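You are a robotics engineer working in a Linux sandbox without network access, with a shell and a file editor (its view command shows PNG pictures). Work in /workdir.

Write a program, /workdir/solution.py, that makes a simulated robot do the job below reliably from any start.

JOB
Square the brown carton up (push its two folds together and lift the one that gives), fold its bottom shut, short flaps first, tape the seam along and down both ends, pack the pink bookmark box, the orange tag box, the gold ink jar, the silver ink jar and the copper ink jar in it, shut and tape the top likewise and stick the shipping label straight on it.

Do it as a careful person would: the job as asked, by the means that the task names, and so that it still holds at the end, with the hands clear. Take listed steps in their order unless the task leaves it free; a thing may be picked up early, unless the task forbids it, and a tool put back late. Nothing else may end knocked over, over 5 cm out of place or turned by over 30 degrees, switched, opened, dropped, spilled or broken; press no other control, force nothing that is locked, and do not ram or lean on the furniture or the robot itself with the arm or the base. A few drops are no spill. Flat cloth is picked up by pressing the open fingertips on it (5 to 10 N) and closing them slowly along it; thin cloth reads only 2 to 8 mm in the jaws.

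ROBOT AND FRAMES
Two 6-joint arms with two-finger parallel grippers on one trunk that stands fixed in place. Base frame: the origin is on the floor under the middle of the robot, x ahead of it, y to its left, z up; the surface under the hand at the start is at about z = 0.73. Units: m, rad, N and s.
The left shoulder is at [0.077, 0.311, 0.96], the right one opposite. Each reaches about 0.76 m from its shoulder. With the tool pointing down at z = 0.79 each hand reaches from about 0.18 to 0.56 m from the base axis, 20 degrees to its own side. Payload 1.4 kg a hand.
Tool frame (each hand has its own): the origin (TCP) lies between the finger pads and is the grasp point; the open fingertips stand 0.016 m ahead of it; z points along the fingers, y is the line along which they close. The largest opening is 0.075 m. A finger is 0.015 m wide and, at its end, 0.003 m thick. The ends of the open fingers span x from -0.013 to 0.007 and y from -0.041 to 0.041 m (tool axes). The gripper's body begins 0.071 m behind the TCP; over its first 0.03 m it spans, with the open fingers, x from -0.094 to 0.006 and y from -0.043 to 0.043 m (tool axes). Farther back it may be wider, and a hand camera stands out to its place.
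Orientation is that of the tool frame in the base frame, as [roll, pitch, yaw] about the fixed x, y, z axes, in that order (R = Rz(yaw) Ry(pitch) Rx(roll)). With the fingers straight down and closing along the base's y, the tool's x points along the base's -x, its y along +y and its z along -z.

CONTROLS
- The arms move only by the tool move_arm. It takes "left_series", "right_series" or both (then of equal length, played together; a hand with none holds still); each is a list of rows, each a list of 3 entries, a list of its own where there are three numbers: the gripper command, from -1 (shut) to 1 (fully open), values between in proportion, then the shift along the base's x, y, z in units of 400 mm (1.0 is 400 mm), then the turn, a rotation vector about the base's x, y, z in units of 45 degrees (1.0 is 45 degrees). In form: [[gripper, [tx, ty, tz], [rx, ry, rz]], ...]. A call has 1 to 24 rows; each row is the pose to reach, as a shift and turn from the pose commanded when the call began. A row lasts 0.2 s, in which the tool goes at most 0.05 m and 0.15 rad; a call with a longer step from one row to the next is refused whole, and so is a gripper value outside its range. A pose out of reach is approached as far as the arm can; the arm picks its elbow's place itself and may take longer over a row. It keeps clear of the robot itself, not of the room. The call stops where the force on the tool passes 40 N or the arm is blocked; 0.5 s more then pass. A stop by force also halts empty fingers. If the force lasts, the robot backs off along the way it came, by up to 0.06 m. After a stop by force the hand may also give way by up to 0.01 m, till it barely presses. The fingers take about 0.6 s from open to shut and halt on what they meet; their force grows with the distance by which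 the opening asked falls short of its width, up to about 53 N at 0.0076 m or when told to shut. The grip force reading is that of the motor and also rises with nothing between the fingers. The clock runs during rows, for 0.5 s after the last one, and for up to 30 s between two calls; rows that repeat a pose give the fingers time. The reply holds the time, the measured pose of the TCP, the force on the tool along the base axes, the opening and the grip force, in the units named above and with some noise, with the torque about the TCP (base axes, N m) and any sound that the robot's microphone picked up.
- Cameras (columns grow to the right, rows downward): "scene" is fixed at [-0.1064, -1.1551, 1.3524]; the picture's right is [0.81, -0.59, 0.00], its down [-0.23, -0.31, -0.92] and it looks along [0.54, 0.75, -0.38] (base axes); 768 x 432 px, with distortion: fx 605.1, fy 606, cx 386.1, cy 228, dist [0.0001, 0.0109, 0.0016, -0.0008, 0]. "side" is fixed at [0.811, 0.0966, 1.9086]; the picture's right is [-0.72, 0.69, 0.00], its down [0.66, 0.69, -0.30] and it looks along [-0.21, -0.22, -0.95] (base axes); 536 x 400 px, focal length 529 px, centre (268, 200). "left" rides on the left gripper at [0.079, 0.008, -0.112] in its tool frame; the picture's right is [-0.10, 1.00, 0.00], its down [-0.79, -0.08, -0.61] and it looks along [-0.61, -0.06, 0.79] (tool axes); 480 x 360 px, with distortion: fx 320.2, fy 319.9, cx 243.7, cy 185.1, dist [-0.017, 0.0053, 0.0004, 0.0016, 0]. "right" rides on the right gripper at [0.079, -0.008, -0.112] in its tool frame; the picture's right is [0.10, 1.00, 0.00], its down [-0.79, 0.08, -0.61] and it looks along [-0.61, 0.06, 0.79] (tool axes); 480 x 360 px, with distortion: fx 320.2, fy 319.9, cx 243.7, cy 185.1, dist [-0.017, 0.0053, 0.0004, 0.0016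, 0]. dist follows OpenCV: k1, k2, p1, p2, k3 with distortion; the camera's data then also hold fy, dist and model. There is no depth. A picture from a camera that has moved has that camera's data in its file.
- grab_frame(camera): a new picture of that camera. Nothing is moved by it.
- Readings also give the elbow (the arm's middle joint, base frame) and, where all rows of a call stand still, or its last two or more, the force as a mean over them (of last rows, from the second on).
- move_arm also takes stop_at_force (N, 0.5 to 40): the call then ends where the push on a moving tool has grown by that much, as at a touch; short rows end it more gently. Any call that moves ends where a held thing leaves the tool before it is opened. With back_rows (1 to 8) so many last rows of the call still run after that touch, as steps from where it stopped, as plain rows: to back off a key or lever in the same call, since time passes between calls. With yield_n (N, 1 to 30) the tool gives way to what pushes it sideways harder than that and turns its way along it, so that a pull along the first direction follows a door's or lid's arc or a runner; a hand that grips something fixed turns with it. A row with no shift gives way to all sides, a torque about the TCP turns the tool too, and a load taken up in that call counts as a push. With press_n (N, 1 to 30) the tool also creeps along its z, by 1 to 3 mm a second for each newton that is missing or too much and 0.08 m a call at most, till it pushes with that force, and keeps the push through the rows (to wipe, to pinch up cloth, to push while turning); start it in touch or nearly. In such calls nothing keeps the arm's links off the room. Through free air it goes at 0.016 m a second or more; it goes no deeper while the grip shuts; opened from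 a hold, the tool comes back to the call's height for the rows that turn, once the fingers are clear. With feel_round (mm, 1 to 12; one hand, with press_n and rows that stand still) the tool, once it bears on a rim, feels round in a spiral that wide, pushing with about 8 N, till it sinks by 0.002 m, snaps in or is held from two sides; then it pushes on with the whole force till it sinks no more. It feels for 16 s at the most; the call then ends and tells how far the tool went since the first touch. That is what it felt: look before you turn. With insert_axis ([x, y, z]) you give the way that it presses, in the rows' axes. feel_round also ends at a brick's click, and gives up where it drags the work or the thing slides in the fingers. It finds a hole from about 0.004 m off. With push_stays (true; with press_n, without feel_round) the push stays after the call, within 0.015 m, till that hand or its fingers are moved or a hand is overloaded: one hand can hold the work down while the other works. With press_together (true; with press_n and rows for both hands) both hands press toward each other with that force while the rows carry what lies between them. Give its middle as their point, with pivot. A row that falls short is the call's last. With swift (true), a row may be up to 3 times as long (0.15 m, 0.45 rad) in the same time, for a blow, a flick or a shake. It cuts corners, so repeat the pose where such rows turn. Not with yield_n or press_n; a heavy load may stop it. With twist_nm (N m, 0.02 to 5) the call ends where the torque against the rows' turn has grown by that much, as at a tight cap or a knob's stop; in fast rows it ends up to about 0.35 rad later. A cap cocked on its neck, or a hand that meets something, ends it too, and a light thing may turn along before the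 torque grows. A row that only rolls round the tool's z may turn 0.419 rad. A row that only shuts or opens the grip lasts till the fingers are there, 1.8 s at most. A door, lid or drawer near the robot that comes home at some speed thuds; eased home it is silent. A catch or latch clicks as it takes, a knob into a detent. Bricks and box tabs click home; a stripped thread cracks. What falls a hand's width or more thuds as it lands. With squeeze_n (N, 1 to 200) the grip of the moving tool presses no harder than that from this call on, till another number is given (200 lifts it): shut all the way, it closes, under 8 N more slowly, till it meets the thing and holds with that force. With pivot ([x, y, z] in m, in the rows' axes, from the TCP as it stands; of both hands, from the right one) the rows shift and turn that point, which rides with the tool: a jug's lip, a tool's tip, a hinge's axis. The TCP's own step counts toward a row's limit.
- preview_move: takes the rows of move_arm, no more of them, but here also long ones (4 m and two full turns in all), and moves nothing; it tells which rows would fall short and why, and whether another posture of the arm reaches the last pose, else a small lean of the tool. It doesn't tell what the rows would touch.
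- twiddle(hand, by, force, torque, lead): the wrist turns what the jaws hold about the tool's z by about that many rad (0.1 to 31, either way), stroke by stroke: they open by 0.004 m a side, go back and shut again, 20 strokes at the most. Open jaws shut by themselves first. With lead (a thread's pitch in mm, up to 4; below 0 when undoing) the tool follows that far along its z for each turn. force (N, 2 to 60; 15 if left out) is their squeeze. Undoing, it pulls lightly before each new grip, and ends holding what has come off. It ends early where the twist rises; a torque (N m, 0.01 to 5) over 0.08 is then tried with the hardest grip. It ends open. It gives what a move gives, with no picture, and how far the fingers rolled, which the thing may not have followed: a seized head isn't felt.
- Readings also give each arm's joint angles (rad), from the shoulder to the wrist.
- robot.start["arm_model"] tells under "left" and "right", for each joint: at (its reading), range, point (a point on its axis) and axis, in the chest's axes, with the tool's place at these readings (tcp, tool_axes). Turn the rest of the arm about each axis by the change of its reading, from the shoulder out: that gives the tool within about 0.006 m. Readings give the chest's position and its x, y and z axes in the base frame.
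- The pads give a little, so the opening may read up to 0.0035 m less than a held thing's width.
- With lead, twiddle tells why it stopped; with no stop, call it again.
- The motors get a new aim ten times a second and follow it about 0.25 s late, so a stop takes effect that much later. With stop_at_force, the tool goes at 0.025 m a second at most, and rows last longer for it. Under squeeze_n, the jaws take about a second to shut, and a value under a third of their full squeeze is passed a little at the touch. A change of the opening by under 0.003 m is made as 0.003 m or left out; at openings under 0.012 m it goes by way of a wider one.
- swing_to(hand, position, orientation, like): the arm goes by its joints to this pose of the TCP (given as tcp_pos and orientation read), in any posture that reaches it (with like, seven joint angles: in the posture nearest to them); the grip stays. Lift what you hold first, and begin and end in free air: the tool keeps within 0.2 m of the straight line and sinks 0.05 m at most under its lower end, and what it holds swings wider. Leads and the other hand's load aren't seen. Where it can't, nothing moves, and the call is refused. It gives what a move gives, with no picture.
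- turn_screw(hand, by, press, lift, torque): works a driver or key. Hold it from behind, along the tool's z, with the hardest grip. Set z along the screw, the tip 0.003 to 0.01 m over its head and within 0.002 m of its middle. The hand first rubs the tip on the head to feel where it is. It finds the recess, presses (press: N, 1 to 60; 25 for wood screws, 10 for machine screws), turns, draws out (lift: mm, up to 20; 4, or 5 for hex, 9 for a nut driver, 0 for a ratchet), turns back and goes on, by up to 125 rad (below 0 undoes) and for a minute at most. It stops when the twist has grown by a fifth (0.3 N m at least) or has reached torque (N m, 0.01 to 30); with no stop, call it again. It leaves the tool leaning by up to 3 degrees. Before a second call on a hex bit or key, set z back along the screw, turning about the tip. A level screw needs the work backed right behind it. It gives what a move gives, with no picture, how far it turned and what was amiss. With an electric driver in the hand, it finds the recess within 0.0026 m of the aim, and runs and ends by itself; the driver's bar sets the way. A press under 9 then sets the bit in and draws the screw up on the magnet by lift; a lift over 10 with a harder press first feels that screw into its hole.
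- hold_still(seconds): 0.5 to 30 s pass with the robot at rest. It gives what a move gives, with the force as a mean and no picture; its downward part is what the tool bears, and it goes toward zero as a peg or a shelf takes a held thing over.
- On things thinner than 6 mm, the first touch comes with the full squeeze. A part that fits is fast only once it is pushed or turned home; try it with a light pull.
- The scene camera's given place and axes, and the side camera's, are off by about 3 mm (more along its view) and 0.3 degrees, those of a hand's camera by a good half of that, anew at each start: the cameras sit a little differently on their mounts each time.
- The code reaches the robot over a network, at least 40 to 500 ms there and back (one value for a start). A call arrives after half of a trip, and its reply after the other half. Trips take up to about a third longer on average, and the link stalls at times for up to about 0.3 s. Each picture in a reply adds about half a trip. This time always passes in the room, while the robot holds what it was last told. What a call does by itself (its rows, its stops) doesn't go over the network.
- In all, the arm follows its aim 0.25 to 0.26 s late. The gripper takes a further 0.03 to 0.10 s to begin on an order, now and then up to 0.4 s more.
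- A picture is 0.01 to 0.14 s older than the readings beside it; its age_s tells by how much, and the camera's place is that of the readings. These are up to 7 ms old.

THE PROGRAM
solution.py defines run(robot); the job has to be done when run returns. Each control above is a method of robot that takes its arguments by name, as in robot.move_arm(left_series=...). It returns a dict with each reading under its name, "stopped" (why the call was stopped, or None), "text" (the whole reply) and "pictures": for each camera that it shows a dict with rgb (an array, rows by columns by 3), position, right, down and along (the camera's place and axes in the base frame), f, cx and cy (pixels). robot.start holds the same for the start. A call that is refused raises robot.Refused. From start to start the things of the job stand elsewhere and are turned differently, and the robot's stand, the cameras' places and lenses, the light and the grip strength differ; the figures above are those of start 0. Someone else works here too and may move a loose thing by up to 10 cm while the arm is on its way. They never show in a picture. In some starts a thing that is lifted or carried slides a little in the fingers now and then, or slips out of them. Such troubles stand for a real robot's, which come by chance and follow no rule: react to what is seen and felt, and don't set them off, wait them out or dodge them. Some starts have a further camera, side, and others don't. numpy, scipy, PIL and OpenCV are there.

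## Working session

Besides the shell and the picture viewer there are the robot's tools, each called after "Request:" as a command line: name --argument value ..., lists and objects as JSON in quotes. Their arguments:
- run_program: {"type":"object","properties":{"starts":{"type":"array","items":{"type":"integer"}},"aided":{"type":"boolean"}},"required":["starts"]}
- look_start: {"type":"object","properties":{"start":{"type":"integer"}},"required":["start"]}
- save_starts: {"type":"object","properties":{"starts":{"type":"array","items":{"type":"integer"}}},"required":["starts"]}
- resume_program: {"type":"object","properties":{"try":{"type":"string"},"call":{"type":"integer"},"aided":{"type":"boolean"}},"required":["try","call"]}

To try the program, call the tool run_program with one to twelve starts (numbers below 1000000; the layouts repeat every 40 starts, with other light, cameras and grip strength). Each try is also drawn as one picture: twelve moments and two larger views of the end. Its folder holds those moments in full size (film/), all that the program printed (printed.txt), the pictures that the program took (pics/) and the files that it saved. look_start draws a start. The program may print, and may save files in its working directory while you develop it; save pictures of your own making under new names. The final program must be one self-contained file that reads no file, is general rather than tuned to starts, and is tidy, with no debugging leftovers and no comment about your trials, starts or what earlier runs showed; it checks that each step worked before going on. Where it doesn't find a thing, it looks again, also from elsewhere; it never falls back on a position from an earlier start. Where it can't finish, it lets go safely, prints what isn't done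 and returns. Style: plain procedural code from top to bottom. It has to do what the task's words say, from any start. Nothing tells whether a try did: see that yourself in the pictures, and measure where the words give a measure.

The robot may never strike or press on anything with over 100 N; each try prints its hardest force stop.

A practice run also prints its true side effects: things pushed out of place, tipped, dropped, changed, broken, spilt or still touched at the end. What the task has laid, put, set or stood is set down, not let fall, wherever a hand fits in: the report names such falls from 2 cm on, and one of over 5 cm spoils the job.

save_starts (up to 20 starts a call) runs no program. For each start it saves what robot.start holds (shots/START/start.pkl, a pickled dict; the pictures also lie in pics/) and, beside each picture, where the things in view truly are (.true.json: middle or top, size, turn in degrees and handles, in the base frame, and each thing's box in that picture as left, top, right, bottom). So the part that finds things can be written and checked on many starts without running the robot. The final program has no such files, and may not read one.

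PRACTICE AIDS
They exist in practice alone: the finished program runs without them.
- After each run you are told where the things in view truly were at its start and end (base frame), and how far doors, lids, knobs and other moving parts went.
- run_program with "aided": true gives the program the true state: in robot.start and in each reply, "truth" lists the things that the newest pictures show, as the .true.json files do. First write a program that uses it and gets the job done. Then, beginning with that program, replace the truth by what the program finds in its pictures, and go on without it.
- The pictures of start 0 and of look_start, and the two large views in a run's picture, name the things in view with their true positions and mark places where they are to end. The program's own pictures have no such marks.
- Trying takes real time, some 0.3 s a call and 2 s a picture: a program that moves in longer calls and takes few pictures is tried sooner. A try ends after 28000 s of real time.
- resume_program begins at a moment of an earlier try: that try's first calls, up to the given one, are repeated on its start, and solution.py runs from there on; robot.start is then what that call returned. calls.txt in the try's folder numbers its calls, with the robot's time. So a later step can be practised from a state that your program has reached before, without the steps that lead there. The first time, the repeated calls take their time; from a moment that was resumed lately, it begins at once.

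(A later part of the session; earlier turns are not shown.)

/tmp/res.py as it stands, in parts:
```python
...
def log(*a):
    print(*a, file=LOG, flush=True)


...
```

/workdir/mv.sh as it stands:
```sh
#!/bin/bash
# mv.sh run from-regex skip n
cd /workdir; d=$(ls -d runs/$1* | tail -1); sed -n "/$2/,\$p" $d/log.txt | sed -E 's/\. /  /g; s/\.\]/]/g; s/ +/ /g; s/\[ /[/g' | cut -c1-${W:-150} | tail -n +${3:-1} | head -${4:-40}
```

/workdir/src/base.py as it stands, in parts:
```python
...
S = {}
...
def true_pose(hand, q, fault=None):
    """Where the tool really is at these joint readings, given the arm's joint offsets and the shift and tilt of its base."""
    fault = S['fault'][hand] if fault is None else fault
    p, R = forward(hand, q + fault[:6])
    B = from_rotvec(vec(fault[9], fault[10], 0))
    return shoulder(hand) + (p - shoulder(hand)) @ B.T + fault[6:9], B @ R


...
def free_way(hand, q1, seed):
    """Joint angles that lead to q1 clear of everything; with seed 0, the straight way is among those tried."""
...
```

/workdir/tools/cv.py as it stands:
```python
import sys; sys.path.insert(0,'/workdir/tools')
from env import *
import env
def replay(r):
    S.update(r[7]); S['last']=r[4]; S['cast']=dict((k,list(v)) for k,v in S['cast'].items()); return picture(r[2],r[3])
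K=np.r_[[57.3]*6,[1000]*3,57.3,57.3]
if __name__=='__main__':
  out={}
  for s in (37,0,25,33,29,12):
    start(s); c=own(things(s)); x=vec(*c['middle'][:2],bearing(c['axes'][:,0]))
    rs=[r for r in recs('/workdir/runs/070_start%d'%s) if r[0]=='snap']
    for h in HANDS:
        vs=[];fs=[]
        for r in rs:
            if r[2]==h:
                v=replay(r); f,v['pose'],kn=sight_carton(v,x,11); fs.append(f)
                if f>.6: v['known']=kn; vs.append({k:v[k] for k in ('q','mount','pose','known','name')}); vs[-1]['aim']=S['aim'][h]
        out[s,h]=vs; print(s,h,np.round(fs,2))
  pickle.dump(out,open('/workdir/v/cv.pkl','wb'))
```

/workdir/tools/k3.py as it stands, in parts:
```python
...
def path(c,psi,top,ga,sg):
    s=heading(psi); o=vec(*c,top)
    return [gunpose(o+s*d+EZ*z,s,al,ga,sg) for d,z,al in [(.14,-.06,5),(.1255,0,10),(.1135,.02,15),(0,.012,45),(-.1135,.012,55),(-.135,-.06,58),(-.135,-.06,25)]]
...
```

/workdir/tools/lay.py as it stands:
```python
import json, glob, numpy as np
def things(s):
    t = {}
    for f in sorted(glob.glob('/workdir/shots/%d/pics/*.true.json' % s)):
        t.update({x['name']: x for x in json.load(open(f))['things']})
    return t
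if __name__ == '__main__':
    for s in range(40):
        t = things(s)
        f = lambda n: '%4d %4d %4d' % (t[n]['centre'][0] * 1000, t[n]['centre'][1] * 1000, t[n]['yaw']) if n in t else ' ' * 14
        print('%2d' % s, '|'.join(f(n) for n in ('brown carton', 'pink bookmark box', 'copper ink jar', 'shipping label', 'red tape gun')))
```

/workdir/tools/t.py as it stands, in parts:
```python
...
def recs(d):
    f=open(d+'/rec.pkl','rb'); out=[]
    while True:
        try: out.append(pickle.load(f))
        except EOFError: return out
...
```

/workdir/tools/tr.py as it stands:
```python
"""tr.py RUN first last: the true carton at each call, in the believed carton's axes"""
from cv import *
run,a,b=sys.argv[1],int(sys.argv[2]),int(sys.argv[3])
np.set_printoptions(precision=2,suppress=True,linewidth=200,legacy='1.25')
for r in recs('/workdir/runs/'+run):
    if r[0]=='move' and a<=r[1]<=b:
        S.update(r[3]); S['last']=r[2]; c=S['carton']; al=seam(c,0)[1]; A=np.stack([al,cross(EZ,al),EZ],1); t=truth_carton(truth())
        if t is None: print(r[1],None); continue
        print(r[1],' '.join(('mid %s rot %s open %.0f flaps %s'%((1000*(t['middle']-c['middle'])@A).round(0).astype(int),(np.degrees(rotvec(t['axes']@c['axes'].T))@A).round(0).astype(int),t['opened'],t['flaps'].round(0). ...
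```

```bash
cd /workdir && sed -n 298,350p runs/110_start297/log.txt | sed -E 's/\. /  /g; s/\.\]/]/g; s/ +/ /g; s/\[ /[/g' | cut -c1-190; python3 tools/tr.py 110_start297 186 232 2>&1 | head -50
```

```text
MARK creased 186
tuck 1 cost 3.1 [1 0 0 0 0 0 0 1 0 0 0 0 0 3]
travel right 0.001 [0.025 0.026]
 #187 r [480 -365 1015] e [-2 -2 1] F [-5 1 -3] w40.3/0 
 #188 r [481 -360 1015] e [-0 3 1] F [-5 1 -2] w40.3/0 
 #189 r [487 -356 954] e [1 4 -7] F [5 -2 1] w40.3/0 
 #190 r [487 -355 954] e [1 4 -7] F [4 -2 0] w2.9/36 
 #191 r [456 -319 931] e [-1 3 -4] F [-2 0 5] w2.9/36 
 #192 r [454 -325 928] e [2 1 2] F [-0 -0 7] w12.1/2 
 #193 r [455 -327 928] e [4 -4 8] F [1 -0 3] w19.6/2 
 #194 r [454 -327 923] e [5 -5 9] F [-2 0 5] w26.8/2 
 #195 r [452 -325 913] e [4 -4 6] F [-3 -2 4] w35.2/1 
 #196 r [452 -325 909] e [4 -4 4] F [-2 -1 3] w35.2/1 
 #197 r [451 -323 908] e [3 -3 3] F [-3 -1 4] w35.2/2 
 #198 r [451 -322 906] e [3 -1 1] F [3 -2 6] w35.4/3 
 #199 r [451 -324 906] e [3 -3 8] F [-3 0 7] w35.9/5 
 #200 r [451 -323 903] e [3 -2 5] F [-1 -0 12] w36.3/9 
 #201 r [451 -323 902] e [3 -2 3] F [1 0 12] w36.5/9 
 see #202 0 ['sc'] found 0.68 [422 -257 857] yaw -51 open 90 [-0 98 2 88 -1 2 2 -0] ERR [-4 -9 1] rot [0 -0 -2] open 2 flaps [0 94 1 93 0 0 0 -0]
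tuck 0 cost 0.0 [0 0 0 0 0 0 0 0 0 0 0 0 0]
travel left 0.003 [0.068 0.021]
 #203 l [421 -138 1011] e [-4 -0 -2] F [-3 3 -0] w40.0/0 
 #204 l [427 -136 1015] e [2 1 2] F [-2 3 -1] w40.0/0 
 #205 l [435 -146 967] e [2 2 -0] F [-1 -1 1] w40.0/0 
 #206 l [436 -146 968] e [2 2 -0] F [-0 0 2] w2.6/35 
 #207 l [396 -174 943] e [6 9 12] F [-0 6 10] w7.3/36 
 #208 l [400 -169 947] e [8 10 19] F [1 3 8] w13.2/4 
 #209 l [400 -170 945] e [7 8 17] F [-2 10 12] w13.4/6 
 #210 l [399 -171 944] e [6 8 16] F [-2 7 14] w13.6/6 
 #211 l [399 -172 943] e [7 7 17] F [-2 4 10] w19.6/5 
 #212 l [399 -173 940] e [6 6 14] F [-3 11 14] w19.8/7 
 #213 l [402 -171 947] e [10 8 21] F [0 1 2] w18.9/2 stopped in row 2 (left hand): the arm was blocked (hand on something o
 #214 r [413 -320 866] e [-35 1 -32] F [1 -1 2] w35.0/0 
 #215 l [405 -171 939] e [13 8 15] F [1 0 7] w27.5/4 
 #216 l [407 -170 943] e [15 10 19] F [1 1 1] w27.1/1 stopped in row 2 (left hand): the arm was blocked (hand on something o
 #217 r [413 -316 865] e [-36 5 -33] F [-1 -1 2] w35.0/0 
 #218 l [406 -170 936] e [15 9 14] F [1 1 9] w35.6/4 
 #219 l [409 -169 940] e [18 11 18] F [-0 1 2] w35.2/2 stopped in row 2 (left hand): the arm was blocked (hand on something o
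 #220 r [412 -316 865] e [-36 5 -33] F [-1 -1 2] w35.0/0 
 #221 l [415 -167 937] e [25 14 24] F [0 2 2] w35.2/1 stopped in row 4 (left hand): the arm was blocked (hand on something o
 #222 r [412 -315 865] e [-36 6 -33] F [-1 -1 2] w35.0/0 
TROUBLE 222 the flap does not fold
 #223 r [406 -296 864] e [-36 8 -32] F [-1 -2 2] w49.3/0 
 #224 r [415 -297 946] e [-6 9 -10] F [0 -1 -1] w49.9/0 
 #225 r [418 -299 1018] e [-3 6 -7] F [-4 -1 -2] w49.9/0 
 #226 l [402 -183 939] e [-1 -2 0] F [0 -0 -1] w50.2/0 
 #227 l [361 -154 966] e [-6 -3 -2] F [1 -2 -0] w50.2/0 
 #228 l [362 -156 1019] e [-4 -5 2] F [0 -0 -2] w50.2/0 
travel left 0.004 [0.038 0.068]
 #229 l [379 355 984] e [-6 -3 -6] F [0 -0 -1] w50.2/0 
travel right 0.022 [0.05 0.062]
 #230 r [357 -438 985] e [-2 1 -5] F [0 -0 2] w49.9/0 
STEP shutting and taping the bottom 230 477.2
186 mid [-5 8 -1] rot [0 0 0] open 87 flaps [ 0 0 1 108 0 0 0 0]  rx [-0.  -1.  -0.2] lx [-0.4 -0.8 -0.4]
187 mid [-5 8 -1] rot [0 0 0] open 87 flaps [ 0 0 1 108 0 0 0 0]  rx [-0.1 -0.9 -0.3] lx [-0.4 -0.8 -0.4]
188 mid [-5 8 -1] rot [0 0 0] open 87 flaps [ 0 0 1 108 0 0 0 0]  rx [-0.  -0.9 -0.3] lx [-0.4 -0.8 -0.4]
189 mid [-5 8 -1] rot [0 0 0] open 87 flaps [ 0 0 1 108 0 0 0 0]  rx [-0.  -0.9 -0.3] lx [-0.4 -0.8 -0.4]
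190 mid [-4 8 -1] rot [0 0 0] open 87 flaps [ 0 -1 1 105 0 0 0 0]  rx [-0.  -0.9 -0.3] lx [-0.4 -0.8 -0.4]
191 mid [-12 1 -1] rot [0 0 3] open 88 flaps [ 0 56 1 93 0 0 1 0]  rx [ 0.3 -0.9 -0.2] lx [-0.4 -0.8 -0.4]
192 mid [-12 1 -1] rot [0 0 3] open 88 flaps [ 0 57 1 93 0 0 1 0]  rx [ 0.3 -0.9 -0.2] lx [-0.4 -0.8 -0.4]
193 mid [-12 1 -1] rot [0 0 3] open 88 flaps [ 0 57 1 93 0 0 1 0]  rx [ 0.3 -0.9 -0.2] lx [-0.4 -0.8 -0.4]
194 mid [-12 1 -1] rot [0 0 3] open 88 flaps [ 0 64 1 93 0 0 1 0]  rx [ 0.2 -0.9 -0.3] lx [-0.4 -0.8 -0.4]
195 mid [-12 1 -1] rot [0 0 3] open 88 flaps [ 0 77 1 93 0 0 1 0]  rx [ 0.2 -0.9 -0.3] lx [-0.4 -0.8 -0.4]
196 mid [-12 1 -1] rot [0 0 3] open 88 flaps [ 0 85 1 93 0 0 1 0]  rx [ 0.1 -0.9 -0.3] lx [-0.4 -0.8 -0.4]
197 mid [-12 1 -1] rot [0 0 3] open 88 flaps [ 0 86 1 93 0 0 1 0]  rx [ 0.1 -0.9 -0.3] lx [-0.4 -0.8 -0.4]
198 mid [-12 1 -1] rot [0 0 3] open 88 flaps [ 0 88 1 93 0 0 1 0]  rx [ 0.1 -0.9 -0.3] lx [-0.4 -0.8 -0.4]
199 mid [-12 1 -1] rot [0 0 3] open 88 flaps [ 0 87 1 93 0 0 1 0]  rx [ 0.1 -0.9 -0.3] lx [-0.4 -0.8 -0.4]
200 mid [-12 2 -1] rot [0 0 3] open 88 flaps [ 0 91 1 93 0 0 0 0]  rx [ 0.1 -0.9 -0.3] lx [-0.4 -0.8 -0.4]
201 mid [-12 2 -1] rot [0 0 3] open 88 flaps [ 0 93 1 93 0 0 0 0]  rx [ 0.1 -0.9 -0.3] lx [-0.4 -0.8 -0.4]
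203 mid [-4 9 -1] rot [0 0 2] open 88 flaps [ 0 94 1 93 0 0 0 0]  rx [ 0.1 -0.9 -0.3] lx [-0.4 -0.  -0.9]
204 mid [-4 9 -1] rot [0 0 2] open 88 flaps [ 0 94 1 93 0 0 0 0]  rx [ 0.1 -0.9 -0.3] lx [-0.4 -0.  -0.9]
205 mid [-4 9 -1] rot [0 0 2] open 88 flaps [ 0 95 1 93 0 0 0 0]  rx [ 0.1 -0.9 -0.3] lx [-0.4 -0.  -0.9]
206 mid [-9 9 -1] rot [0 0 1] open 88 flaps [ 0 114 1 93 0 0 0 0]  rx [ 0.1 -0.9 -0.3] lx [-0.4 -0.  -0.9]
207 mid [-10 16 -1] rot [0 0 3] open 88 flaps [ 51 125 -13 93 0 0 -2 0]  rx [ 0.  -1.  -0.2] lx [-0.4  0.8 -0.4]
208 mid [-9 12 -1] rot [0 0 4] open 88 flaps [ 45 124 -9 93 0 0 1 0]  rx [ 0.  -1.  -0.2] lx [-0.4  0.8 -0.4]
209 mid [-9 12 -1] rot [0 0 4] open 88 flaps [ 45 124 -9 93 0 0 2 0]  rx [ 0.  -1.  -0.2] lx [-0.4  0.8 -0.5]
210 mid [-9 12 -1] rot [0 0 4] open 88 flaps [ 45 124 -9 93 0 0 2 0]  rx [ 0.  -1.  -0.2] lx [-0.4  0.8 -0.5]
211 mid [-9 12 -1] rot [0 0 4] open 87 flaps [ 45 124 -10 93 0 0 2 0]  rx [ 0.  -1.  -0.2] lx [-0.4  0.7 -0.6]
212 mid [-9 12 -1] rot [0 0 4] open 87 flaps [ 45 124 -10 93 0 0 2 0]  rx [ 0.  -1.  -0.2] lx [-0.4  0.7 -0.6]
213 mid [-8 10 -1] rot [0 0 4] open 87 flaps [ 44 124 -7 93 0 0 3 0]  rx [ 0.  -1.  -0.2] lx [-0.4  0.7 -0.6]
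214 mid [-8 9 -1] rot [0 0 4] open 87 flaps [ 41 124 -5 93 0 0 3 0]  rx [ 0.  -1.  -0.3] lx [-0.4  0.7 -0.6]
215 mid [-9 8 -1] rot [0 0 5] open 87 flaps [ 40 123 -3 93 0 0 3 0]  rx [ 0.  -1.  -0.3] lx [-0.4  0.6 -0.7]
216 mid [-8 8 -1] rot [0 0 5] open 87 flaps [ 38 123 -3 93 0 0 3 0]  rx [ 0.  -1.  -0.3] lx [-0.4  0.5 -0.8]
217 mid [-9 8 -1] rot [0 0 5] open 87 flaps [ 38 123 -2 93 0 0 3 0]  rx [ 0.  -1.  -0.3] lx [-0.4  0.5 -0.8]
218 mid [-9 8 -1] rot [0 0 5] open 87 flaps [ 39 123 -2 93 0 0 3 0]  rx [ 0.  -1.  -0.3] lx [-0.4  0.4 -0.9]
219 mid [-8 8 -1] rot [0 0 5] open 87 flaps [ 37 123 -2 93 0 0 3 0]  rx [ 0.  -1.  -0.3] lx [-0.4  0.3 -0.9]
220 mid [-8 8 -1] rot [0 0 5] open 87 flaps [ 35 123 -2 93 0 0 3 0]  rx [ 0.  -1.  -0.3] lx [-0.4  0.3 -0.9]
221 mid [-8 8 -1] rot [0 0 5] open 87 flaps [ 34 122 -2 93 0 0 3 0]  rx [ 0.  -1.  -0.3] lx [-0.3  0.2 -0.9]
222 mid [-8 8 -1] rot [0 0 5] open 87 flaps [ 33 122 -2 93 0 0 3 0]  rx [ 0.  -1.  -0.3] lx [-0.3  0.2 -0.9]
223 mid [ 5 6 -1] rot [0 0 9] open 87 flaps [ 23 106 -2 94 0 0 1 0]  rx [ 0.  -1.  -0.3] lx [-0.3  0.2 -0.9]
224 mid [12 7 -1] rot [ 0 0 11] open 88 flaps [23 88 -1 93 0 0 0 0]  rx [ 0.1 -0.9 -0.3] lx [-0.3  0.2 -0.9]
225 mid [12 7 -1] rot [ 0 0 11] open 88 flaps [23 88 -1 93 0 0 0 0]  rx [ 0.1 -0.9 -0.4] lx [-0.3  0.2 -0.9]
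226 mid [12 7 -1] rot [ 0 0 11] open 88 flaps [23 88 -1 93 0 0 0 0]  rx [ 0.1 -0.9 -0.3] lx [-0.3  0.2 -0.9]
227 mid [12 7 -1] rot [ 0 0 11] open 88 flaps [23 88 -1 93 0 0 0 0]  rx [ 0.1 -0.9 -0.3] lx [-0.3  0.2 -0.9]
228 mid [12 7 -1] rot [ 0 0 11] open 88 flaps [23 88 -1 93 0 0 0 0]  rx [ 0.1 -0.9 -0.3] lx [-0.3  0.2 -0.9]
229 mid [12 7 -1] rot [ 0 0 11] open 88 flaps [23 88 -1 93 0 0 1 0]  rx [ 0.1 -0.9 -0.3] lx [-0.4 -0.8 -0.4]
230 mid [12 7 -1] rot [ 0 0 11] open 88 flaps [23 88 -1 93 0 0 1 0]  rx [-0.8 -0.4 -0.4] lx [-0.4 -0.8 -0.4]
231 mid [12 7 -1] rot [ 0 0 11] open 88 flaps [23 88 -1 93 0 0 1 0]  rx [-0.8 -0.4 -0.4] lx [-0.5 -0.7  0.5]
```

```bash
cd /workdir && for r in 298 316; do W=170 ./mv.sh 110_start$r 'STEP taking the label' 1 32; echo; done; grep -h -A22 "STEP taking the label" runs/1{09,10}_start*/log.txt | grep -B1 "MARK taking\|TROUBLE" | grep -o "w[0-9.-]*/[0-9]*" | sort | uniq -c
```

```text
STEP taking the label 748 1555.8
travel right 0.038 [0.068 0.068]
 #749 r [359 -440 989] e [-0 -0 -1] F [2 -0 2] w0.0/42 
aim left 1.6 [0.37 -0.2 -0.91] 0.34
travel left 0.021 [0.068 0.051]
 #750 l [581 38 925] e [-3 -4 3] F [-6 1 -1] w0.0/41 
 fit label [0.6482 -0.0112 -3.3552] found 0.90 doubt 2.1 [('left', 787)] ERR -5 -3 -0
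 fit label [0.6818 -0.0108 -3.0206] found 0.39 doubt 2.7 [('left', 669)] ERR 29 -3 -0
 fit label [0.6793 -0.0104 27.3205] found 0.18 doubt 2.5 [('left', 675)] ERR 26 -2 30
label cost 0.5 [0.9397 -0.342 0 ] [0.342 0.9397 0 ]
travel left 0.001 [0.051 0.022]
 #752 l [569 -66 903] e [6 -60 98] F [0 -1 2] w30.0/0 
 #753 l [562 -7 807] e [-1 -1 2] F [-2 1 3] w30.0/0 
 #754 l [563 -8 809] e [-0 -1 4] F [-2 2 2] w30.0/0 
 #755 l [563 -7 807] e [-0 -1 2] F [-3 3 3] w30.0/0 
 #756 l [565 -6 806] e [2 0 1] F [-2 2 2] w30.0/0 
 #757 l [614 -10 810] e [1 -1 5] F [-4 2 2] w30.0/0 
 #758 l [612 -11 804] e [-1 -2 -1] F [-3 2 3] w30.0/0 
 #759 l [614 -6 804] e [1 3 -1] F [-4 2 3] w30.0/0 
 #760 l [614 -6 804] e [1 3 -1] F [-5 2 4] w0.3/54 
 #761 l [550 -2 806] e [-3 4 -14] F [3 -2 1] w0.0/54 
 #762 l [502 -3 869] e [-1 -0 -6] F [2 -2 -3] w0.0/54 
TROUBLE 762 the fingers missed the label
 #763 r [357 -441 988] e [-2 -1 -2] F [0 -1 0] w0.0/42 
 #764 r [357 -441 1018] e [-2 -1 -2] F [-3 1 -3] w0.0/41 
 #765 l [502 -3 869] e [-2 -0 -6] F [2 -2 -2] w0.0/54 
 #766 l [502 -3 903] e [-1 -0 -2] F [2 -1 -1] w0.0/54 
travel left 0.013 [0.042 0.068]
 #767 l [384 354 991] e [-1 -3 1] F [-0 0 -1] w0.0/54 
travel right 0.038 [0.068 0.068]
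 #768 r [357 -441 990] e [-2 -2 -0] F [4 -1 2] w0.0/42 
STEP taking the label 768 1599.4

STEP taking the label 870 1777.1
travel right 0.038 [0.068 0.068]
 #871 r [360 -440 990] e [0 -1 -0] F [3 -1 1] w0.0/41 
aim left 1.8 [0.39 -0.35 -0.85] 0.34
travel left 0.012 [0.068 0.042]
 #872 l [633 95 911] e [-5 -1 -2] F [-5 2 0] w0.0/44 
 fit label [0.7233 0.0365 0.1162] found 0.92 doubt 2.1 [('left', 633)] ERR -4 -3 0
 fit label [0.7604 0.037 0.2156] found 0.43 doubt 2.6 [('left', 531)] ERR 33 -3 0
 fit label [0.7599 0.0398 26.9774] found 0.17 doubt 2.6 [('left', 542)] ERR 33 -0 27
label cost 0.1 [1 0 0] [0 1 0]
travel left 0.003 [0.042 0.022]
 #874 l [636 35 795] e [-2 -1 -10] F [1 -2 1] w29.9/0 
 #875 l [637 39 795] e [-2 2 -10] F [2 -2 -2] w29.9/0 
 #876 l [638 39 800] e [-1 2 -5] F [3 -3 -3] w29.9/0 
 #877 l [636 39 802] e [-3 2 -3] F [-1 1 -2] w29.9/0 
 #878 l [691 35 822] e [3 -1 17] F [-4 2 2] w29.9/0 
 #879 l [692 35 821] e [4 -2 16] F [-4 3 4] w29.9/0 
 #880 l [694 34 820] e [5 -3 15] F [-5 2 6] w29.6/0 
 #881 l [691 36 805] e [3 -0 0] F [-3 1 3] w0.0/44 
 #882 l [623 45 795] e [-5 8 -25] F [3 -2 -3] w0.0/44 
 #883 l [575 41 857] e [-4 5 -18] F [3 -2 -3] w0.0/45 
TROUBLE 883 the fingers missed the label
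 #884 r [358 -441 989] e [-1 -1 -1] F [1 -1 0] w0.0/41 
 #885 r [360 -442 1020] e [1 -2 0] F [-3 1 -2] w0.0/41 
 #886 l [574 42 857] e [-4 6 -18] F [2 -2 -2] w0.0/45 
 #887 l [575 39 891] e [-3 3 -14] F [3 -2 -2] w0.0/45 
travel left 0.004 [0.032 0.068]
 #888 l [383 356 986] e [-2 -1 -4] F [1 0 1] w0.0/45 
travel right 0.038 [0.068 0.068]
 #889 r [358 -441 989] e [-1 -2 -1] F [3 -1 2] w0.0/40 
STEP taking the label 889 1814.5
travel right 0.038 [0.068 0.068]

      1 w0.0/45
      1 w0.0/54
      1 w0.2/50
      1 w0.2/51
      1 w0.2/54
      1 w0.2/57
      1 w0.2/60
      1 w0.3/50
      1 w0.3/52
      1 w0.3/55
      1 w0.3/58
      1 w0.4/54
```

```bash
cd /workdir && cat > tools/lf.py <<'E'
import sys,glob,re
for f in sorted(glob.glob('runs/1[01]*_start*/log.txt')+glob.glob('runs/09[58]_start*/log.txt')):
    t=open(f).read()
    if 'STEP taking the label' not in t: continue
    s=t[t.index('STEP taking the label'):]
    e=s.find('MARK over'); s=s[:e] if e>0 else s[:3000]
    v=re.findall(r'#\d+ l .*?w([\d.-]+)/(\d+)',s)
    print(f[5:17],' '.join('%s/%s'%x for x in v if float(x[0])<2))
E
python3 tools/lf.py | cut -c1-150
```

```text
095_start141 0.0/44 0.0/44 0.0/45 0.4/58 0.4/59 0.4/58 0.4/58 0.4/58 0.4/58
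098_start200 0.0/0 0.0/0 0.0/0 0.0/0 0.3/53 0.3/53 0.3/53 0.3/53 0.3/53 0.3/53 0.3/53
098_start209 0.0/42 0.0/41 0.0/42 0.2/55 0.2/54 0.2/54 0.2/55 0.2/54 0.2/54 0.2/54
098_start214 0.0/42 0.0/42 0.0/42 0.3/55 0.3/56 0.3/55 0.3/55 0.3/55 0.3/55
103_start257 0.0/35 0.0/35 0.0/35 0.3/57 0.3/57 0.3/57 0.3/57 0.3/57 0.3/57 0.3/57
103_start258 1.0/0 1.0/0 1.0/0 0.3/54 0.3/54 0.3/54 0.3/54 0.3/54 0.3/54 0.3/54
103_start261 0.0/18 0.0/17 0.0/17 0.3/58 0.3/58 0.3/58 0.3/58 0.3/58 0.3/58 0.3/58
103_start264 0.0/36 0.0/36 0.0/36 0.3/58 0.3/58 0.3/58 0.3/58 0.3/58 0.3/58 0.3/58
103_start267 0.4/0 0.4/0 0.4/0 0.3/51 0.3/51 0.3/52 0.3/51 0.3/51 0.3/51 0.3/52
109_start271 0.0/0 0.0/0 0.0/0 0.1/57 0.1/57 0.1/57 0.1/57 0.1/57 0.1/57 0.1/57
109_start272 0.0/36 0.0/36 0.0/36 0.0/36 0.2/53 0.2/53 0.2/53 0.2/53 0.2/53 0.2/52 0.2/53
109_start274 0.7/0 0.7/0 0.7/0 0.7/0 0.3/52 0.3/52 0.3/52 0.3/52 0.3/52 0.3/52 0.3/52 0.3/52
109_start275 0.4/0 0.4/0 0.4/0 0.4/51 0.4/51 0.4/51 0.4/51 0.4/51 0.4/51 0.4/51
109_start276 0.0/36 0.0/35 0.0/35 0.3/58 0.3/57 0.3/57 0.3/58 0.3/58 0.3/58 0.3/58
109_start277 0.0/46 0.0/45 0.0/45 0.0/46 0.3/59 0.3/59 0.3/59 0.3/59 0.3/59 0.3/59 0.3/59
109_start279 0.0/42 0.0/41 0.0/41 0.2/54 0.2/54 0.2/54 0.2/54 0.2/54 0.2/54 0.2/54
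109_start283 0.0/24 0.0/24 0.0/24 0.0/24 0.3/57 0.3/57 0.3/57 0.3/57 0.3/58 0.3/57 0.3/57
110_start288 0.0/43 0.3/55 0.3/55 0.3/55 0.3/55 0.3/55 0.3/55
110_start290 0.0/0 0.2/60 0.2/60 0.2/60 0.2/60 0.2/60 0.2/60 0.2/59
110_start298 0.0/41 0.3/54 0.0/54 0.0/54 0.0/54 0.0/54 0.0/54 0.0/54 0.0/54 0.0/54
110_start303 0.0/40 0.2/51 0.2/51 0.2/51 0.2/51 0.2/51 0.2/51 0.2/51
110_start306 0.0/0 0.2/55 0.2/54 0.2/54 0.2/55 0.2/55 0.2/55
110_start309 0.0/0 0.0/0 0.4/52 0.4/54 0.4/54 0.4/53 0.4/53 0.4/52
110_start310 0.0/44 0.2/56 0.2/57 0.2/57 0.2/57 0.2/57 0.2/57
110_start313 0.0/38 0.3/50 0.3/50 0.3/50 0.3/50 0.3/50
110_start314 0.0/40 0.0/40 0.3/51 0.3/52 0.3/52 0.3/52
110_start316 0.0/44 0.0/44 0.0/44 0.0/45 0.0/45 0.0/45 0.0/45 0.0/44 0.3/58 0.3/58 0.3/58 0.3/58 0.3/58 0.3/57 0.3/58
110_start318 0.4/0 0.2/50 0.2/50 0.2/50 0.2/49 0.2/50 0.2/50
```

```bash
cd /workdir && for r in 310 288; do grep -n -B14 -A10 "TROUBLE.*gun slipped" runs/110_start$r/log.txt | sed -E 's/\. /  /g; s/\.\]/]/g; s/ +/ /g; s/\[ /[/g' | cut -c1-170; echo; done
```

```text
1024- press 0 [-0 1 -5]
1025- #705 r [531 -242 858] e [-0 -4 -8] F [0 1 -1] w0.0/0 
1026- see #707 0 ['sc', 'ri'] found 0.77 [451 -205 783] yaw 138 open 90 [90 90 90 90 88 90 92 90] ERR [-4 -3 1] rot [0 -0 0] open -0 flaps [90 90 90 90 90 92 90 90]
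1027-MARK shut 708
1028-travel right 0.001 [0.023 0.016]
1029- #709 r [409 -638 797] e [-2 -4 -1] F [-0 -1 1] w49.9/0 
1030- #710 r [409 -638 798] e [-2 -4 -0] F [1 -0 1] w49.9/0 
1031- #711 r [408 -630 788] e [-3 4 -10] F [3 -5 -0] w49.9/0 
1032- fit gun [0.4486 -0.5646 44.0901] found 0.79 doubt 1.7 [('right', 1246)] ERR -2 -2 0
1033- #713 r [408 -637 758] e [-1 1 -0] F [1 -0 1] w49.9/0 
1034- #714 r [408 -638 743] e [-1 0 -0] F [-1 1 1] w49.9/0 
1035- #715 r [408 -638 742] e [-1 0 -1] F [-1 1 4] w21.8/56 
1036- #716 r [416 -638 798] e [8 0 15] F [0 2 -2] w0.0/43 stopped in row 5 (right hand): the held thing left the tool; the comma
1037- #717 l [408 -164 842] e [4 -16 7] F [-0 -0 3] w51.4/1 stopped in row 3 (left hand): the arm was blocked (hand on something o
1038:TROUBLE 717 the tape gun slipped from the fingers
1039- #718 r [416 -638 798] e [0 -0 -0] F [-0 0 -0] w0.0/43 
1040- #719 r [415 -636 821] e [-1 2 -7] F [0 -1 -2] w0.0/43 
1041- #720 l [411 -168 849] e [1 -2 2] F [-0 -1 4] w66.5/0 
1042- #721 l [376 -128 877] e [-7 13 -19] F [3 -2 -1] w66.4/0 
1043- #722 l [377 -129 889] e [-6 12 -16] F [1 0 -2] w66.4/0 
1044-travel left 0.019 [0.048 0.068]
1045- #723 l [376 369 977] e [-9 12 -13] F [2 0 0] w66.4/0 
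1046-resync left 0.019993830249985148
1047-travel right 0.009 [0.041 0.068]
1048- #724 r [356 -440 989] e [-4 -1 -1] F [1 -1 2] w0.0/43 

271-travel left 0.028 [0.048 0.068]
272- #151 l [383 357 987] e [-2 -1 -3] F [2 1 0] w0.0/40 
273-MARK standing it on its top 152
274-STEP shutting and taping the bottom 152 369.1
275-shift gun cost 0.0 ((-1, 22, 0), 0)
276-travel right 0.001 [0.025 0.016]
277- #153 r [490 -561 795] e [-2 0 -3] F [-3 2 0] w50.1/0 
278- #154 r [493 -562 799] e [1 -1 1] F [-1 1 -2] w50.1/0 
279- fit gun [0.5586 -0.5202 13.9583] found 0.76 doubt 1.9 [('right', 440)] ERR -2 -6 -1
280- #156 r [489 -564 762] e [2 -0 4] F [1 -0 2] w50.1/0 
281- #157 r [490 -565 747] e [3 -1 4] F [0 -0 0] w50.1/0 
282- #158 r [487 -565 744] e [0 -1 1] F [-0 0 2] w50.1/0 
283- #159 r [487 -565 743] e [0 -1 0] F [-0 0 4] w21.9/55 
284- #160 r [505 -576 801] e [18 -12 18] F [0 0 -2] w0.0/39 stopped in row 5 (right hand): the held thing left the tool; the comma
285:TROUBLE 160 the tape gun slipped from the fingers
286- #161 r [505 -575 800] e [-1 1 -1] F [0 -0 0] w0.0/38 
287- #162 r [503 -573 825] e [-3 3 -6] F [-1 -1 -2] w0.0/38 
288- #163 l [382 356 986] e [-3 -1 -4] F [1 0 1] w0.0/40 
289- #164 l [385 357 1019] e [-0 -1 -1] F [-2 -1 -2] w0.0/40 
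290-travel left 0.038 [0.068 0.068]
291- #165 l [385 357 989] e [0 -0 -1] F [4 0 2] w0.0/41 
292-travel right 0.012 [0.041 0.067]
293- #166 r [358 -439 992] e [-1 1 2] F [1 -2 1] w0.0/39 
294-STEP shutting and taping the bottom 166 394.8
295- fit gun [0.5613 -0.5237 17.2156] found 0.85 doubt 2.9 [('scene', 187), ('side', 183)] ERR -0 -1 -1
```

```bash
cd /workdir && for r in 310 306 314 316; do grep -n -B9 -A3 "TROUBLE.*stopped on its way" runs/110_start$r/log.txt | sed -E 's/\. /  /g; s/\.\]/]/g; s/ +/ /g; s/\[ /[/g' | cut -c1-170; echo; done
```

```text
1093- fit gun [0.4465 -0.5674 45.3707] found 0.79 doubt 1.7 [('right', 1187)] ERR -2 -3 -1
1094- #752 r [409 -641 759] e [1 1 1] F [-0 -1 1] w50.0/0 
1095- #753 r [410 -642 745] e [2 -0 2] F [-1 -2 2] w50.0/0 
1096- #754 r [408 -641 740] e [0 1 -3] F [-3 5 1] w50.0/0 
1097- #755 r [407 -640 740] e [-1 2 -3] F [-4 5 0] w21.8/57 
1098- #756 r [409 -641 774] e [1 1 -9] F [0 -0 -6] w21.8/57 
1099-travel right 0.009 [0.013 0.043]
1100- #757 r [554 -431 925] e [-26 -117 84] F [-0 0 -1] w0.0/44 stopped in row 8 (right hand): the held thing left the tool; the comma
1101- #758 l [405 -153 831] e [4 -2 -5] F [0 0 9] w50.0/0 
1102:TROUBLE 758 the right arm was stopped on its way
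1103- #759 r [477 -598 895] e [0 -0 -0] F [0 -0 -0] w0.0/44 
1104- #760 r [478 -598 923] e [1 0 -2] F [-0 1 -2] w0.0/44 
1105- #761 l [408 -156 835] e [4 -2 -5] F [-1 1 10] w65.1/0 

703- #442 r [343 -8 790] e [2 1 2] F [-3 -3 0] w74.9/0 
704- fit pink [0.3347 -0.0212 44.0614] found 0.82 doubt 2.4 [('right', 650)] ERR -1 -3 -1
705- #444 r [344 -13 759] e [-2 -3 -1] F [-0 2 2] w74.9/0 
706- #445 r [347 -9 739] e [1 2 1] F [-1 -0 2] w74.9/0 
707- #446 r [345 -12 737] e [0 -1 -1] F [1 2 -0] w74.9/0 
708- #447 r [345 -12 736] e [-0 -1 -2] F [1 2 -0] w55.2/21 
709- #448 r [345 -13 791] e [-0 -2 -7] F [-0 0 -3] w55.2/20 
710-travel right 0.003 [0.038 0.039]
711- #449 r [415 -19 951] e [-66 179 11] F [2 1 0] w29.3/0 stopped in row 6 (right hand): the held thing left the tool; the comma
712:TROUBLE 449 the right arm was stopped on its way
713- #450 r [416 -18 960] e [1 1 -0] F [1 -0 -2] w0.0/0 
714-travel right 0.005 [0.048 0.037]
715- #451 r [344 -11 778] e [-1 -1 0] F [0 0 1] w0.0/42 

275- #152 r [374 -690 800] e [1 2 2] F [-2 3 0] w50.1/0 
276- fit gun [0.4542 -0.6718 356.4403] found 0.74 doubt 1.9 [('right', 440)] ERR 1 0 -1
277- #154 r [374 -689 760] e [1 3 2] F [-2 -0 2] w50.1/0 
278- #155 r [375 -690 744] e [2 2 1] F [-2 -0 2] w50.1/0 
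279- #156 r [373 -692 744] e [0 -0 1] F [-2 3 1] w50.1/0 
280- #157 r [373 -692 744] e [0 0 1] F [-3 5 2] w21.9/52 
281- #158 r [372 -690 774] e [-0 2 -9] F [-0 0 -6] w21.9/51 
282-travel right 0.003 [0.013 0.013]
283- #159 r [416 -631 798] e [5 3 15] F [0 -0 1] w0.0/40 stopped in row 11 (right hand): the held thing left the tool; the comm
284:TROUBLE 159 the right arm was stopped on its way
285- #160 r [417 -631 798] e [1 0 1] F [0 -1 -0] w0.0/40 
286- #161 r [414 -628 819] e [-1 3 -8] F [-0 0 -1] w0.0/40 
287- #162 l [384 358 989] e [-1 1 -1] F [4 0 2] w0.0/41 

1082- fit gun [0.4499 -0.5677 44.1373] found 0.83 doubt 1.7 [('right', 1153)] ERR -2 -4 0
1083- #746 r [415 -642 758] e [5 -0 -0] F [-2 4 1] w50.5/0 
1084- #747 r [417 -645 750] e [7 -4 7] F [-1 0 1] w50.5/0 
1085- #748 r [408 -638 739] e [-2 4 -4] F [-2 4 4] w50.5/0 
1086- #749 r [407 -637 740] e [-2 4 -3] F [-3 5 1] w22.0/58 
1087- #750 r [406 -635 772] e [-4 6 -11] F [-1 1 -5] w22.0/58 
1088-travel right 0.008 [0.013 0.043]
1089- #751 r [560 -447 913] e [-14 -128 73] F [1 -1 1] w0.0/41 stopped in row 7 (right hand): the held thing left the tool; the comma
1090- #752 l [393 -149 830] e [-17 3 -5] F [-7 6 12] w50.5/0 
1091:TROUBLE 752 the right arm was stopped on its way
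1092- #753 r [466 -603 874] e [-0 -0 -0] F [1 -1 0] w0.0/41 
1093- #754 r [466 -601 898] e [-0 1 -7] F [0 1 -2] w0.0/42 
1094- #755 l [398 -154 834] e [-15 2 -5] F [-5 4 10] w65.0/0 
```

```bash
cd /workdir && cat tools/cv.py | head -40; cat > tools/sl.py <<'E'
import sys,glob,pickle
sys.path.insert(0,'tools')
import numpy as np
for d in sorted(sum([glob.glob('runs/%s_start*'%a) for a in sys.argv[1:]],[])):
    f=open(d+'/rec.pkl','rb'); pend=None; taken={}
    while True:
        try: r=pickle.load(f)
        except Exception: break
        if r[0]=='move':
            st=r[2].get('stopped') or ''
            if 'left the tool' in st and r[3].get('taken'):
                h,(name,_)=list(r[3]['taken'].items())[0]
                pend=[r[1],name,np.round(r[2][h+'_tcp_pos'],2),0]
        elif pend:
            t=r[5] or []
            t=t['things'] if isinstance(t,dict) else t
            for x in t:
                if x['name'].startswith({'gun':'red tape gun'}.get(pend[1],pend[1])) and 'roll' not in x['name'][4:]:
                    print(d[5:],pend[:3],'->',x['name'],np.round(x['centre'],3),'tilt',x.get('tilt'),'yaw',x.get('yaw')); pend=None; break
    if pend: print(d[5:],pend[:3],'never seen')
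E
python3 tools/sl.py 095 098 103 109 110
```

```text
import sys; sys.path.insert(0,'/workdir/tools')
from env import *
import env
def replay(r):
    S.update(r[7]); S['last']=r[4]; S['cast']=dict((k,list(v)) for k,v in S['cast'].items()); return picture(r[2],r[3])
K=np.r_[[57.3]*6,[1000]*3,57.3,57.3]
if __name__=='__main__':
  out={}
  for s in (37,0,25,33,29,12):
    start(s); c=own(things(s)); x=vec(*c['middle'][:2],bearing(c['axes'][:,0]))
    rs=[r for r in recs('/workdir/runs/070_start%d'%s) if r[0]=='snap']
    for h in HANDS:
        vs=[];fs=[]
        for r in rs:
            if r[2]==h:
                v=replay(r); f,v['pose'],kn=sight_carton(v,x,11); fs.append(f)
                if f>.6: v['known']=kn; vs.append({k:v[k] for k in ('q','mount','pose','known','name')}); vs[-1]['aim']=S['aim'][h]
        out[s,h]=vs; print(s,h,np.round(fs,2))
  pickle.dump(out,open('/workdir/v/cv.pkl','wb'))
098_start201 [413, 'gun', array([ 0.56, -0.46,  1.22])] -> red tape gun [ 0.771 -0.486  0.759] tilt 0 yaw 131.0
098_start206 [196, 'gun', array([ 0.48, -0.63,  0.97])] -> red tape gun [ 0.517 -0.638  0.759] tilt 0 yaw 28.0
098_start214 [468, 'orange', array([0.36, 0.  , 0.81])] -> orange tag box [0.366 0.015 0.746] tilt 0 yaw 19.0
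109_start273 [645, 'gun', array([ 0.52, -0.53,  1.06])] never seen
109_start279 [572, 'copper', array([0.43, 0.02, 0.88])] -> copper ink jar [ 0.519 -0.228  0.781] tilt 0 yaw -141.0
110_start288 [160, 'gun', array([ 0.5 , -0.59,  0.83])] -> red tape gun [ 0.526 -0.539  0.759] tilt 0 yaw 18.0
110_start306 [449, 'pink', array([ 0.4 , -0.02,  0.97])] -> pink bookmark box [ 0.393 -0.002  0.742] tilt 0 yaw 28.0
110_start306 [528, 'orange', array([0.43, 0.21, 0.83])] -> orange tag box [0.424 0.209 0.75 ] tilt 0 yaw -89.0
110_start310 [716, 'gun', array([ 0.41, -0.65,  0.81])] -> red tape gun [ 0.425 -0.596  0.759] tilt 0 yaw 46.0
110_start310 [757, 'gun', array([ 0.47, -0.61,  0.91])] -> red tape gun [ 0.473 -0.634  0.759] tilt 0 yaw 75.0
110_start314 [159, 'gun', array([ 0.41, -0.63,  0.81])] -> red tape gun [ 0.477 -0.613  0.759] tilt 0 yaw 61.0
110_start316 [751, 'gun', array([ 0.46, -0.6 ,  0.89])] -> red tape gun [ 0.467 -0.606  0.759] tilt 0 yaw 60.0
110_start316 [971, 'gun', array([ 0.55, -0.58,  0.8 ])] -> red tape gun [ 0.577 -0.57   0.759] tilt 0 yaw 2.0
```

```bash
cd /workdir && cat tools/env.py | head -30; cat > tools/gp.py <<'E'
import sys,glob,pickle
sys.path.insert(0,'tools')
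from env import *
for d in sorted(sum([glob.glob('runs/%s*'%a) for a in sys.argv[1:]],[])):
    prev=None; out=[]
    for r in recs(d+'/rec.pkl') if False else recs('/workdir/'+d):
        if r[0]!='move': continue
        if prev is not None and r[4]==['right'] and prev[3]['taken'].get('right',('',))[0]=='gun' and np.abs(r[3]['want']['right']-prev[3]['want']['right']).max()>0.5 and not r[2]['stopped']:
            S.update(prev[3]); S['last']=prev[2]
            try: way=np.array([S['want']['right']]+free_way('right',r[3]['want']['right'],0))
            except Trouble: prev=r; continue
            p,R=true_pose('right',way); c=p+R@S['hold'][0]
            out.append('#%d n%d z%.2f x%.2f-%.2f y%.2f'%(r[1],len(way),c[:,2].max(),c[:,0].min(),c[:,0].max(),c[:,1].min()))
        prev=r
    print(d[5:],' | '.join(out))
E
python3 tools/gp.py 110 109_start273
```

```text
exec(open('/workdir/tools/t.py').read())
for f in ('carton', 'see', 'things', 'survey', 'square', 'turn', 'flaps', 'gun', 'pack', 'label'):
    try: exec(open('/workdir/src/%s.py' % f).read())
    except FileNotFoundError: pass
exec(open('/workdir/exp/common.py').read())
log = print
S['fault']={h:np.zeros(11) for h in HANDS}; S['grip']={h:-1 for h in HANDS}; S['held']={h:np.zeros((0,4)) for h in HANDS}; S['things']={}
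def scene(dx, dy):
    S['things'] = {}; things37()
    for k in S['things']: S['things'][k] = [(m + vec(dx, dy if k != 'board' else dy, 0), a, h) for m, a, h in S['things'][k]]
def truth():
    t = S['last'].get('truth') or []
    t = t['things'] if isinstance(t, dict) else t
    return {x['name']: x for x in t}
from lay import things
import time
def start(s):
    st=pickle.load(open('/workdir/shots/%d/start.pkl'%s,'rb'))
    class R: pass
    R.start=st; S.clear(); begin(R); return st
def draw(view, parts, others=(), reach=0.004, rgb=None, scale=1):
    L=view['look']; g=L[...,0]+(L[...,2]/2-L[...,1]/3)/3; im=np.dstack([g-L[...,2]/2,g,g+L[...,1]/3])-10
    im=(255*(np.clip(im,0,255)/255)**.8).astype(np.uint8); im[view['free']==0]//=2
    im=cv2.resize(im,None,fx=scale,fy=scale,interpolation=cv2.INTER_CUBIC)
    if len(parts):
        line=contour(view,parts,others,0.007)
        if len(line['points'])>3:
            miss,sure,pixel=edges(view,line,reach)
            for uv,s,m,p,b in zip(pixels(view,line['points'])[0],sure,miss,pixel,line['backed']):
                cv2.circle(im,tuple(((uv+.5)*scale*16-8).astype(int).tolist()),20,((0,255,0) if not b else (255,255,0)) if s>.25 and abs(m)<2*p+.001 else ((0,0,255) if not b else (255,0,255)),-1,16,4)
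travel right 0.003 [0.013 0.013]
travel right 0.01 [0.013 0.043]
travel right -0.006 [0.004 0.004]
travel right -0.0 [0.004 0.013]
travel right 0.01 [0.013 0.043]
travel right 0.003 [0.031 0.013]
travel right 0.009 [0.013 0.043]
travel right 0.003 [0.031 0.013]
travel right 0.006 [0.013 0.043]
travel right 0.003 [0.034 0.013]
travel right 0.003 [0.013 0.043]
travel right 0.003 [0.031 0.013]
109_start273 #162 n15 z0.85 x0.45-0.53 y-0.56 | #286 n24 z1.07 x0.42-0.59 y-0.57 | #313 n9 z1.06 x0.35-0.40 y-0.18 | #328 n48 z1.14 x0.25-0.46 y-0.66 | #388 n24 z1.07 x0.43-0.61 y-0.57 | #409 n24 z1.05 x0.47-0.58 y-0.57 | #449 n24 z1.07 x0.42-0.61 y-0.55 | #470 n24 z1.05 x0.45-0.59 y-0.55 | #509 n25 z1.08 x0.44-0.61 y-0.54 | #530 n23 z1.10 x0.44-0.60 y-0.54 | #584 n23 z1.07 x0.41-0.61 y-0.55 | #604 n23 z1.09 x0.44-0.60 y-0.55
travel right 0.003 [0.013 0.013]
travel right 0.01 [0.013 0.043]
travel right -0.01 [0.004 0.004]
travel right 0.003 [0.057 0.013]
travel right 0.009 [0.013 0.043]
travel right 0.003 [0.06  0.013]
travel right 0.01 [0.013 0.043]
travel right 0.003 [0.023 0.013]
travel right 0.003 [0.013 0.013]
110_start288 #179 n10 z0.85 x0.45-0.56 y-0.58 | #299 n24 z1.07 x0.43-0.60 y-0.57 | #324 n9 z1.06 x0.37-0.42 y-0.18 | #339 n31 z1.08 x0.26-0.62 y-0.56 | #409 n23 z1.07 x0.43-0.62 y-0.56 | #452 n29 z1.09 x0.30-0.63 y-0.56 | #836 n23 z0.99 x0.45-0.61 y-0.57 | #880 n29 z1.04 x0.29-0.64 y-0.56 | #975 n12 z0.85 x0.45-0.59 y-0.61
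travel right 0.003 [0.013 0.013]
travel right 0.009 [0.013 0.043]
travel right 0.003 [0.06  0.013]
travel right 0.008 [0.013 0.043]
travel right 0.003 [0.022 0.013]
travel right 0.003 [0.013 0.013]
110_start290 #161 n13 z0.85 x0.45-0.52 y-0.61 | #274 n24 z1.07 x0.42-0.60 y-0.57 | #320 n30 z1.07 x0.26-0.55 y-0.56 | #701 n23 z0.99 x0.46-0.59 y-0.57 | #748 n30 z1.02 x0.29-0.58 y-0.56 | #848 n13 z0.85 x0.46-0.55 y-0.61
110_start297 
travel right 0.003 [0.013 0.013]
travel right 0.009 [0.013 0.043]
travel right 0.003 [0.058 0.013]
travel right 0.008 [0.013 0.043]
travel right 0.003 [0.021 0.013]
110_start298 #145 n13 z0.86 x0.45-0.52 y-0.62 | #274 n24 z1.07 x0.41-0.58 y-0.56 | #320 n31 z1.06 x0.24-0.55 y-0.56 | #684 n24 z0.99 x0.45-0.59 y-0.57 | #730 n29 z0.99 x0.29-0.53 y-0.56
travel right 0.003 [0.013 0.019]
travel right 0.001 [0.054 0.013]
travel right 0.003 [0.013 0.016]
travel right 0.003 [0.021 0.013]
110_start303 #326 n24 z1.07 x0.41-0.58 y-0.56 | #371 n30 z1.06 x0.25-0.55 y-0.56 | #723 n23 z0.99 x0.45-0.59 y-0.57 | #769 n32 z1.18 x0.29-0.52 y-0.56
travel right 0.003 [0.013 0.013]
travel right 0.009 [0.013 0.043]
travel right 0.003 [0.058 0.013]
travel right 0.008 [0.013 0.043]
travel right -0.042 [0.004 0.004]
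travel right 0.0 [0.004 0.013]
travel right 0.003 [0.013 0.013]
110_start306 #182 n15 z0.85 x0.45-0.53 y-0.56 | #307 n24 z1.07 x0.42-0.61 y-0.56 | #350 n29 z1.10 x0.28-0.62 y-0.56 | #818 n25 z0.99 x0.45-0.61 y-0.57 | #864 n30 z1.05 x0.26-0.63 y-0.56 | #965 n16 z0.85 x0.44-0.56 y-0.61
travel right 0.003 [0.013 0.013]
travel right 0.01 [0.013 0.043]
travel right 0.001 [0.066 0.013]
travel right 0.009 [0.013 0.043]
travel right 0.002 [0.038 0.013]
travel right 0.003 [0.013 0.013]
110_start309 #153 n10 z0.86 x0.41-0.48 y-0.71 | #279 n23 z1.08 x0.37-0.55 y-0.60 | #327 n29 z1.10 x0.30-0.60 y-0.59 | #698 n23 z0.99 x0.41-0.55 y-0.60 | #744 n28 z0.99 x0.31-0.51 y-0.59 | #841 n11 z0.86 x0.41-0.52 y-0.68
travel right 0.003 [0.013 0.013]
travel right 0.009 [0.013 0.043]
travel right 0.003 [0.059 0.013]
travel right 0.003 [0.013 0.013]
travel right 0.009 [0.013 0.043]
travel right 0.003 [0.004 0.013]
travel right 0.003 [0.013 0.013]
110_start310 #159 n14 z0.85 x0.45-0.53 y-0.58 | #277 n24 z1.07 x0.42-0.61 y-0.56 | #319 n29 z1.09 x0.27-0.62 y-0.56 | #782 n10 z0.84 x0.45-0.51 y-0.63 | #812 n24 z0.99 x0.45-0.62 y-0.56 | #860 n30 z1.01 x0.27-0.57 y-0.56 | #959 n13 z0.85 x0.45-0.56 y-0.61
travel right 0.003 [0.013 0.013]
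travel right 0.001 [0.013 0.043]
travel right 0.003 [0.059 0.013]
travel right 0.01 [0.013 0.043]
travel right 0.001 [0.027 0.013]
travel right 0.002 [0.013 0.013]
110_start313 #163 n15 z0.85 x0.45-0.53 y-0.56 | #288 n23 z1.05 x0.45-0.59 y-0.57 | #332 n32 z1.12 x0.27-0.58 y-0.61 | #768 n23 z0.99 x0.45-0.58 y-0.56 | #814 n31 z1.08 x0.30-0.59 y-0.61 | #911 n17 z0.85 x0.45-0.56 y-0.59
travel right 0.003 [0.013 0.03 ]
travel right 0.003 [0.06  0.013]
travel right 0.003 [0.013 0.008]
travel right 0.003 [0.039 0.013]
travel right 0.003 [0.013 0.013]
110_start314 #304 n25 z1.07 x0.42-0.58 y-0.55 | #348 n31 z1.06 x0.28-0.55 y-0.56 | #684 n24 z0.99 x0.45-0.60 y-0.57 | #730 n29 z1.00 x0.31-0.53 y-0.56 | #826 n12 z0.86 x0.45-0.50 y-0.67
travel right 0.003 [0.013 0.013]
travel right 0.0 [0.013 0.043]
travel right 0.003 [0.061 0.013]
travel right 0.008 [0.013 0.043]
travel right 0.003 [0.027 0.013]
travel right 0.003 [0.013 0.013]
110_start316 #160 n14 z0.86 x0.45-0.62 y-0.59 | #278 n24 z1.06 x0.45-0.61 y-0.56 | #324 n29 z1.10 x0.27-0.62 y-0.56 | #806 n23 z0.99 x0.46-0.61 y-0.56 | #852 n29 z1.03 x0.30-0.57 y-0.56 | #970 n13 z0.86 x0.45-0.63 y-0.61
travel right 0.003 [0.013 0.013]
travel right 0.001 [0.013 0.043]
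travel right 0.003 [0.064 0.013]
travel right 0.009 [0.013 0.043]
travel right 0.003 [0.021 0.013]
travel right 0.003 [0.013 0.013]
110_start318 #165 n13 z0.86 x0.45-0.62 y-0.59 | #290 n23 z1.06 x0.45-0.61 y-0.56 | #335 n29 z1.10 x0.30-0.63 y-0.56 | #749 n24 z0.99 x0.45-0.61 y-0.57 | #795 n30 z1.02 x0.29-0.57 y-0.56 | #892 n12 z0.86 x0.45-0.63 y-0.62
```

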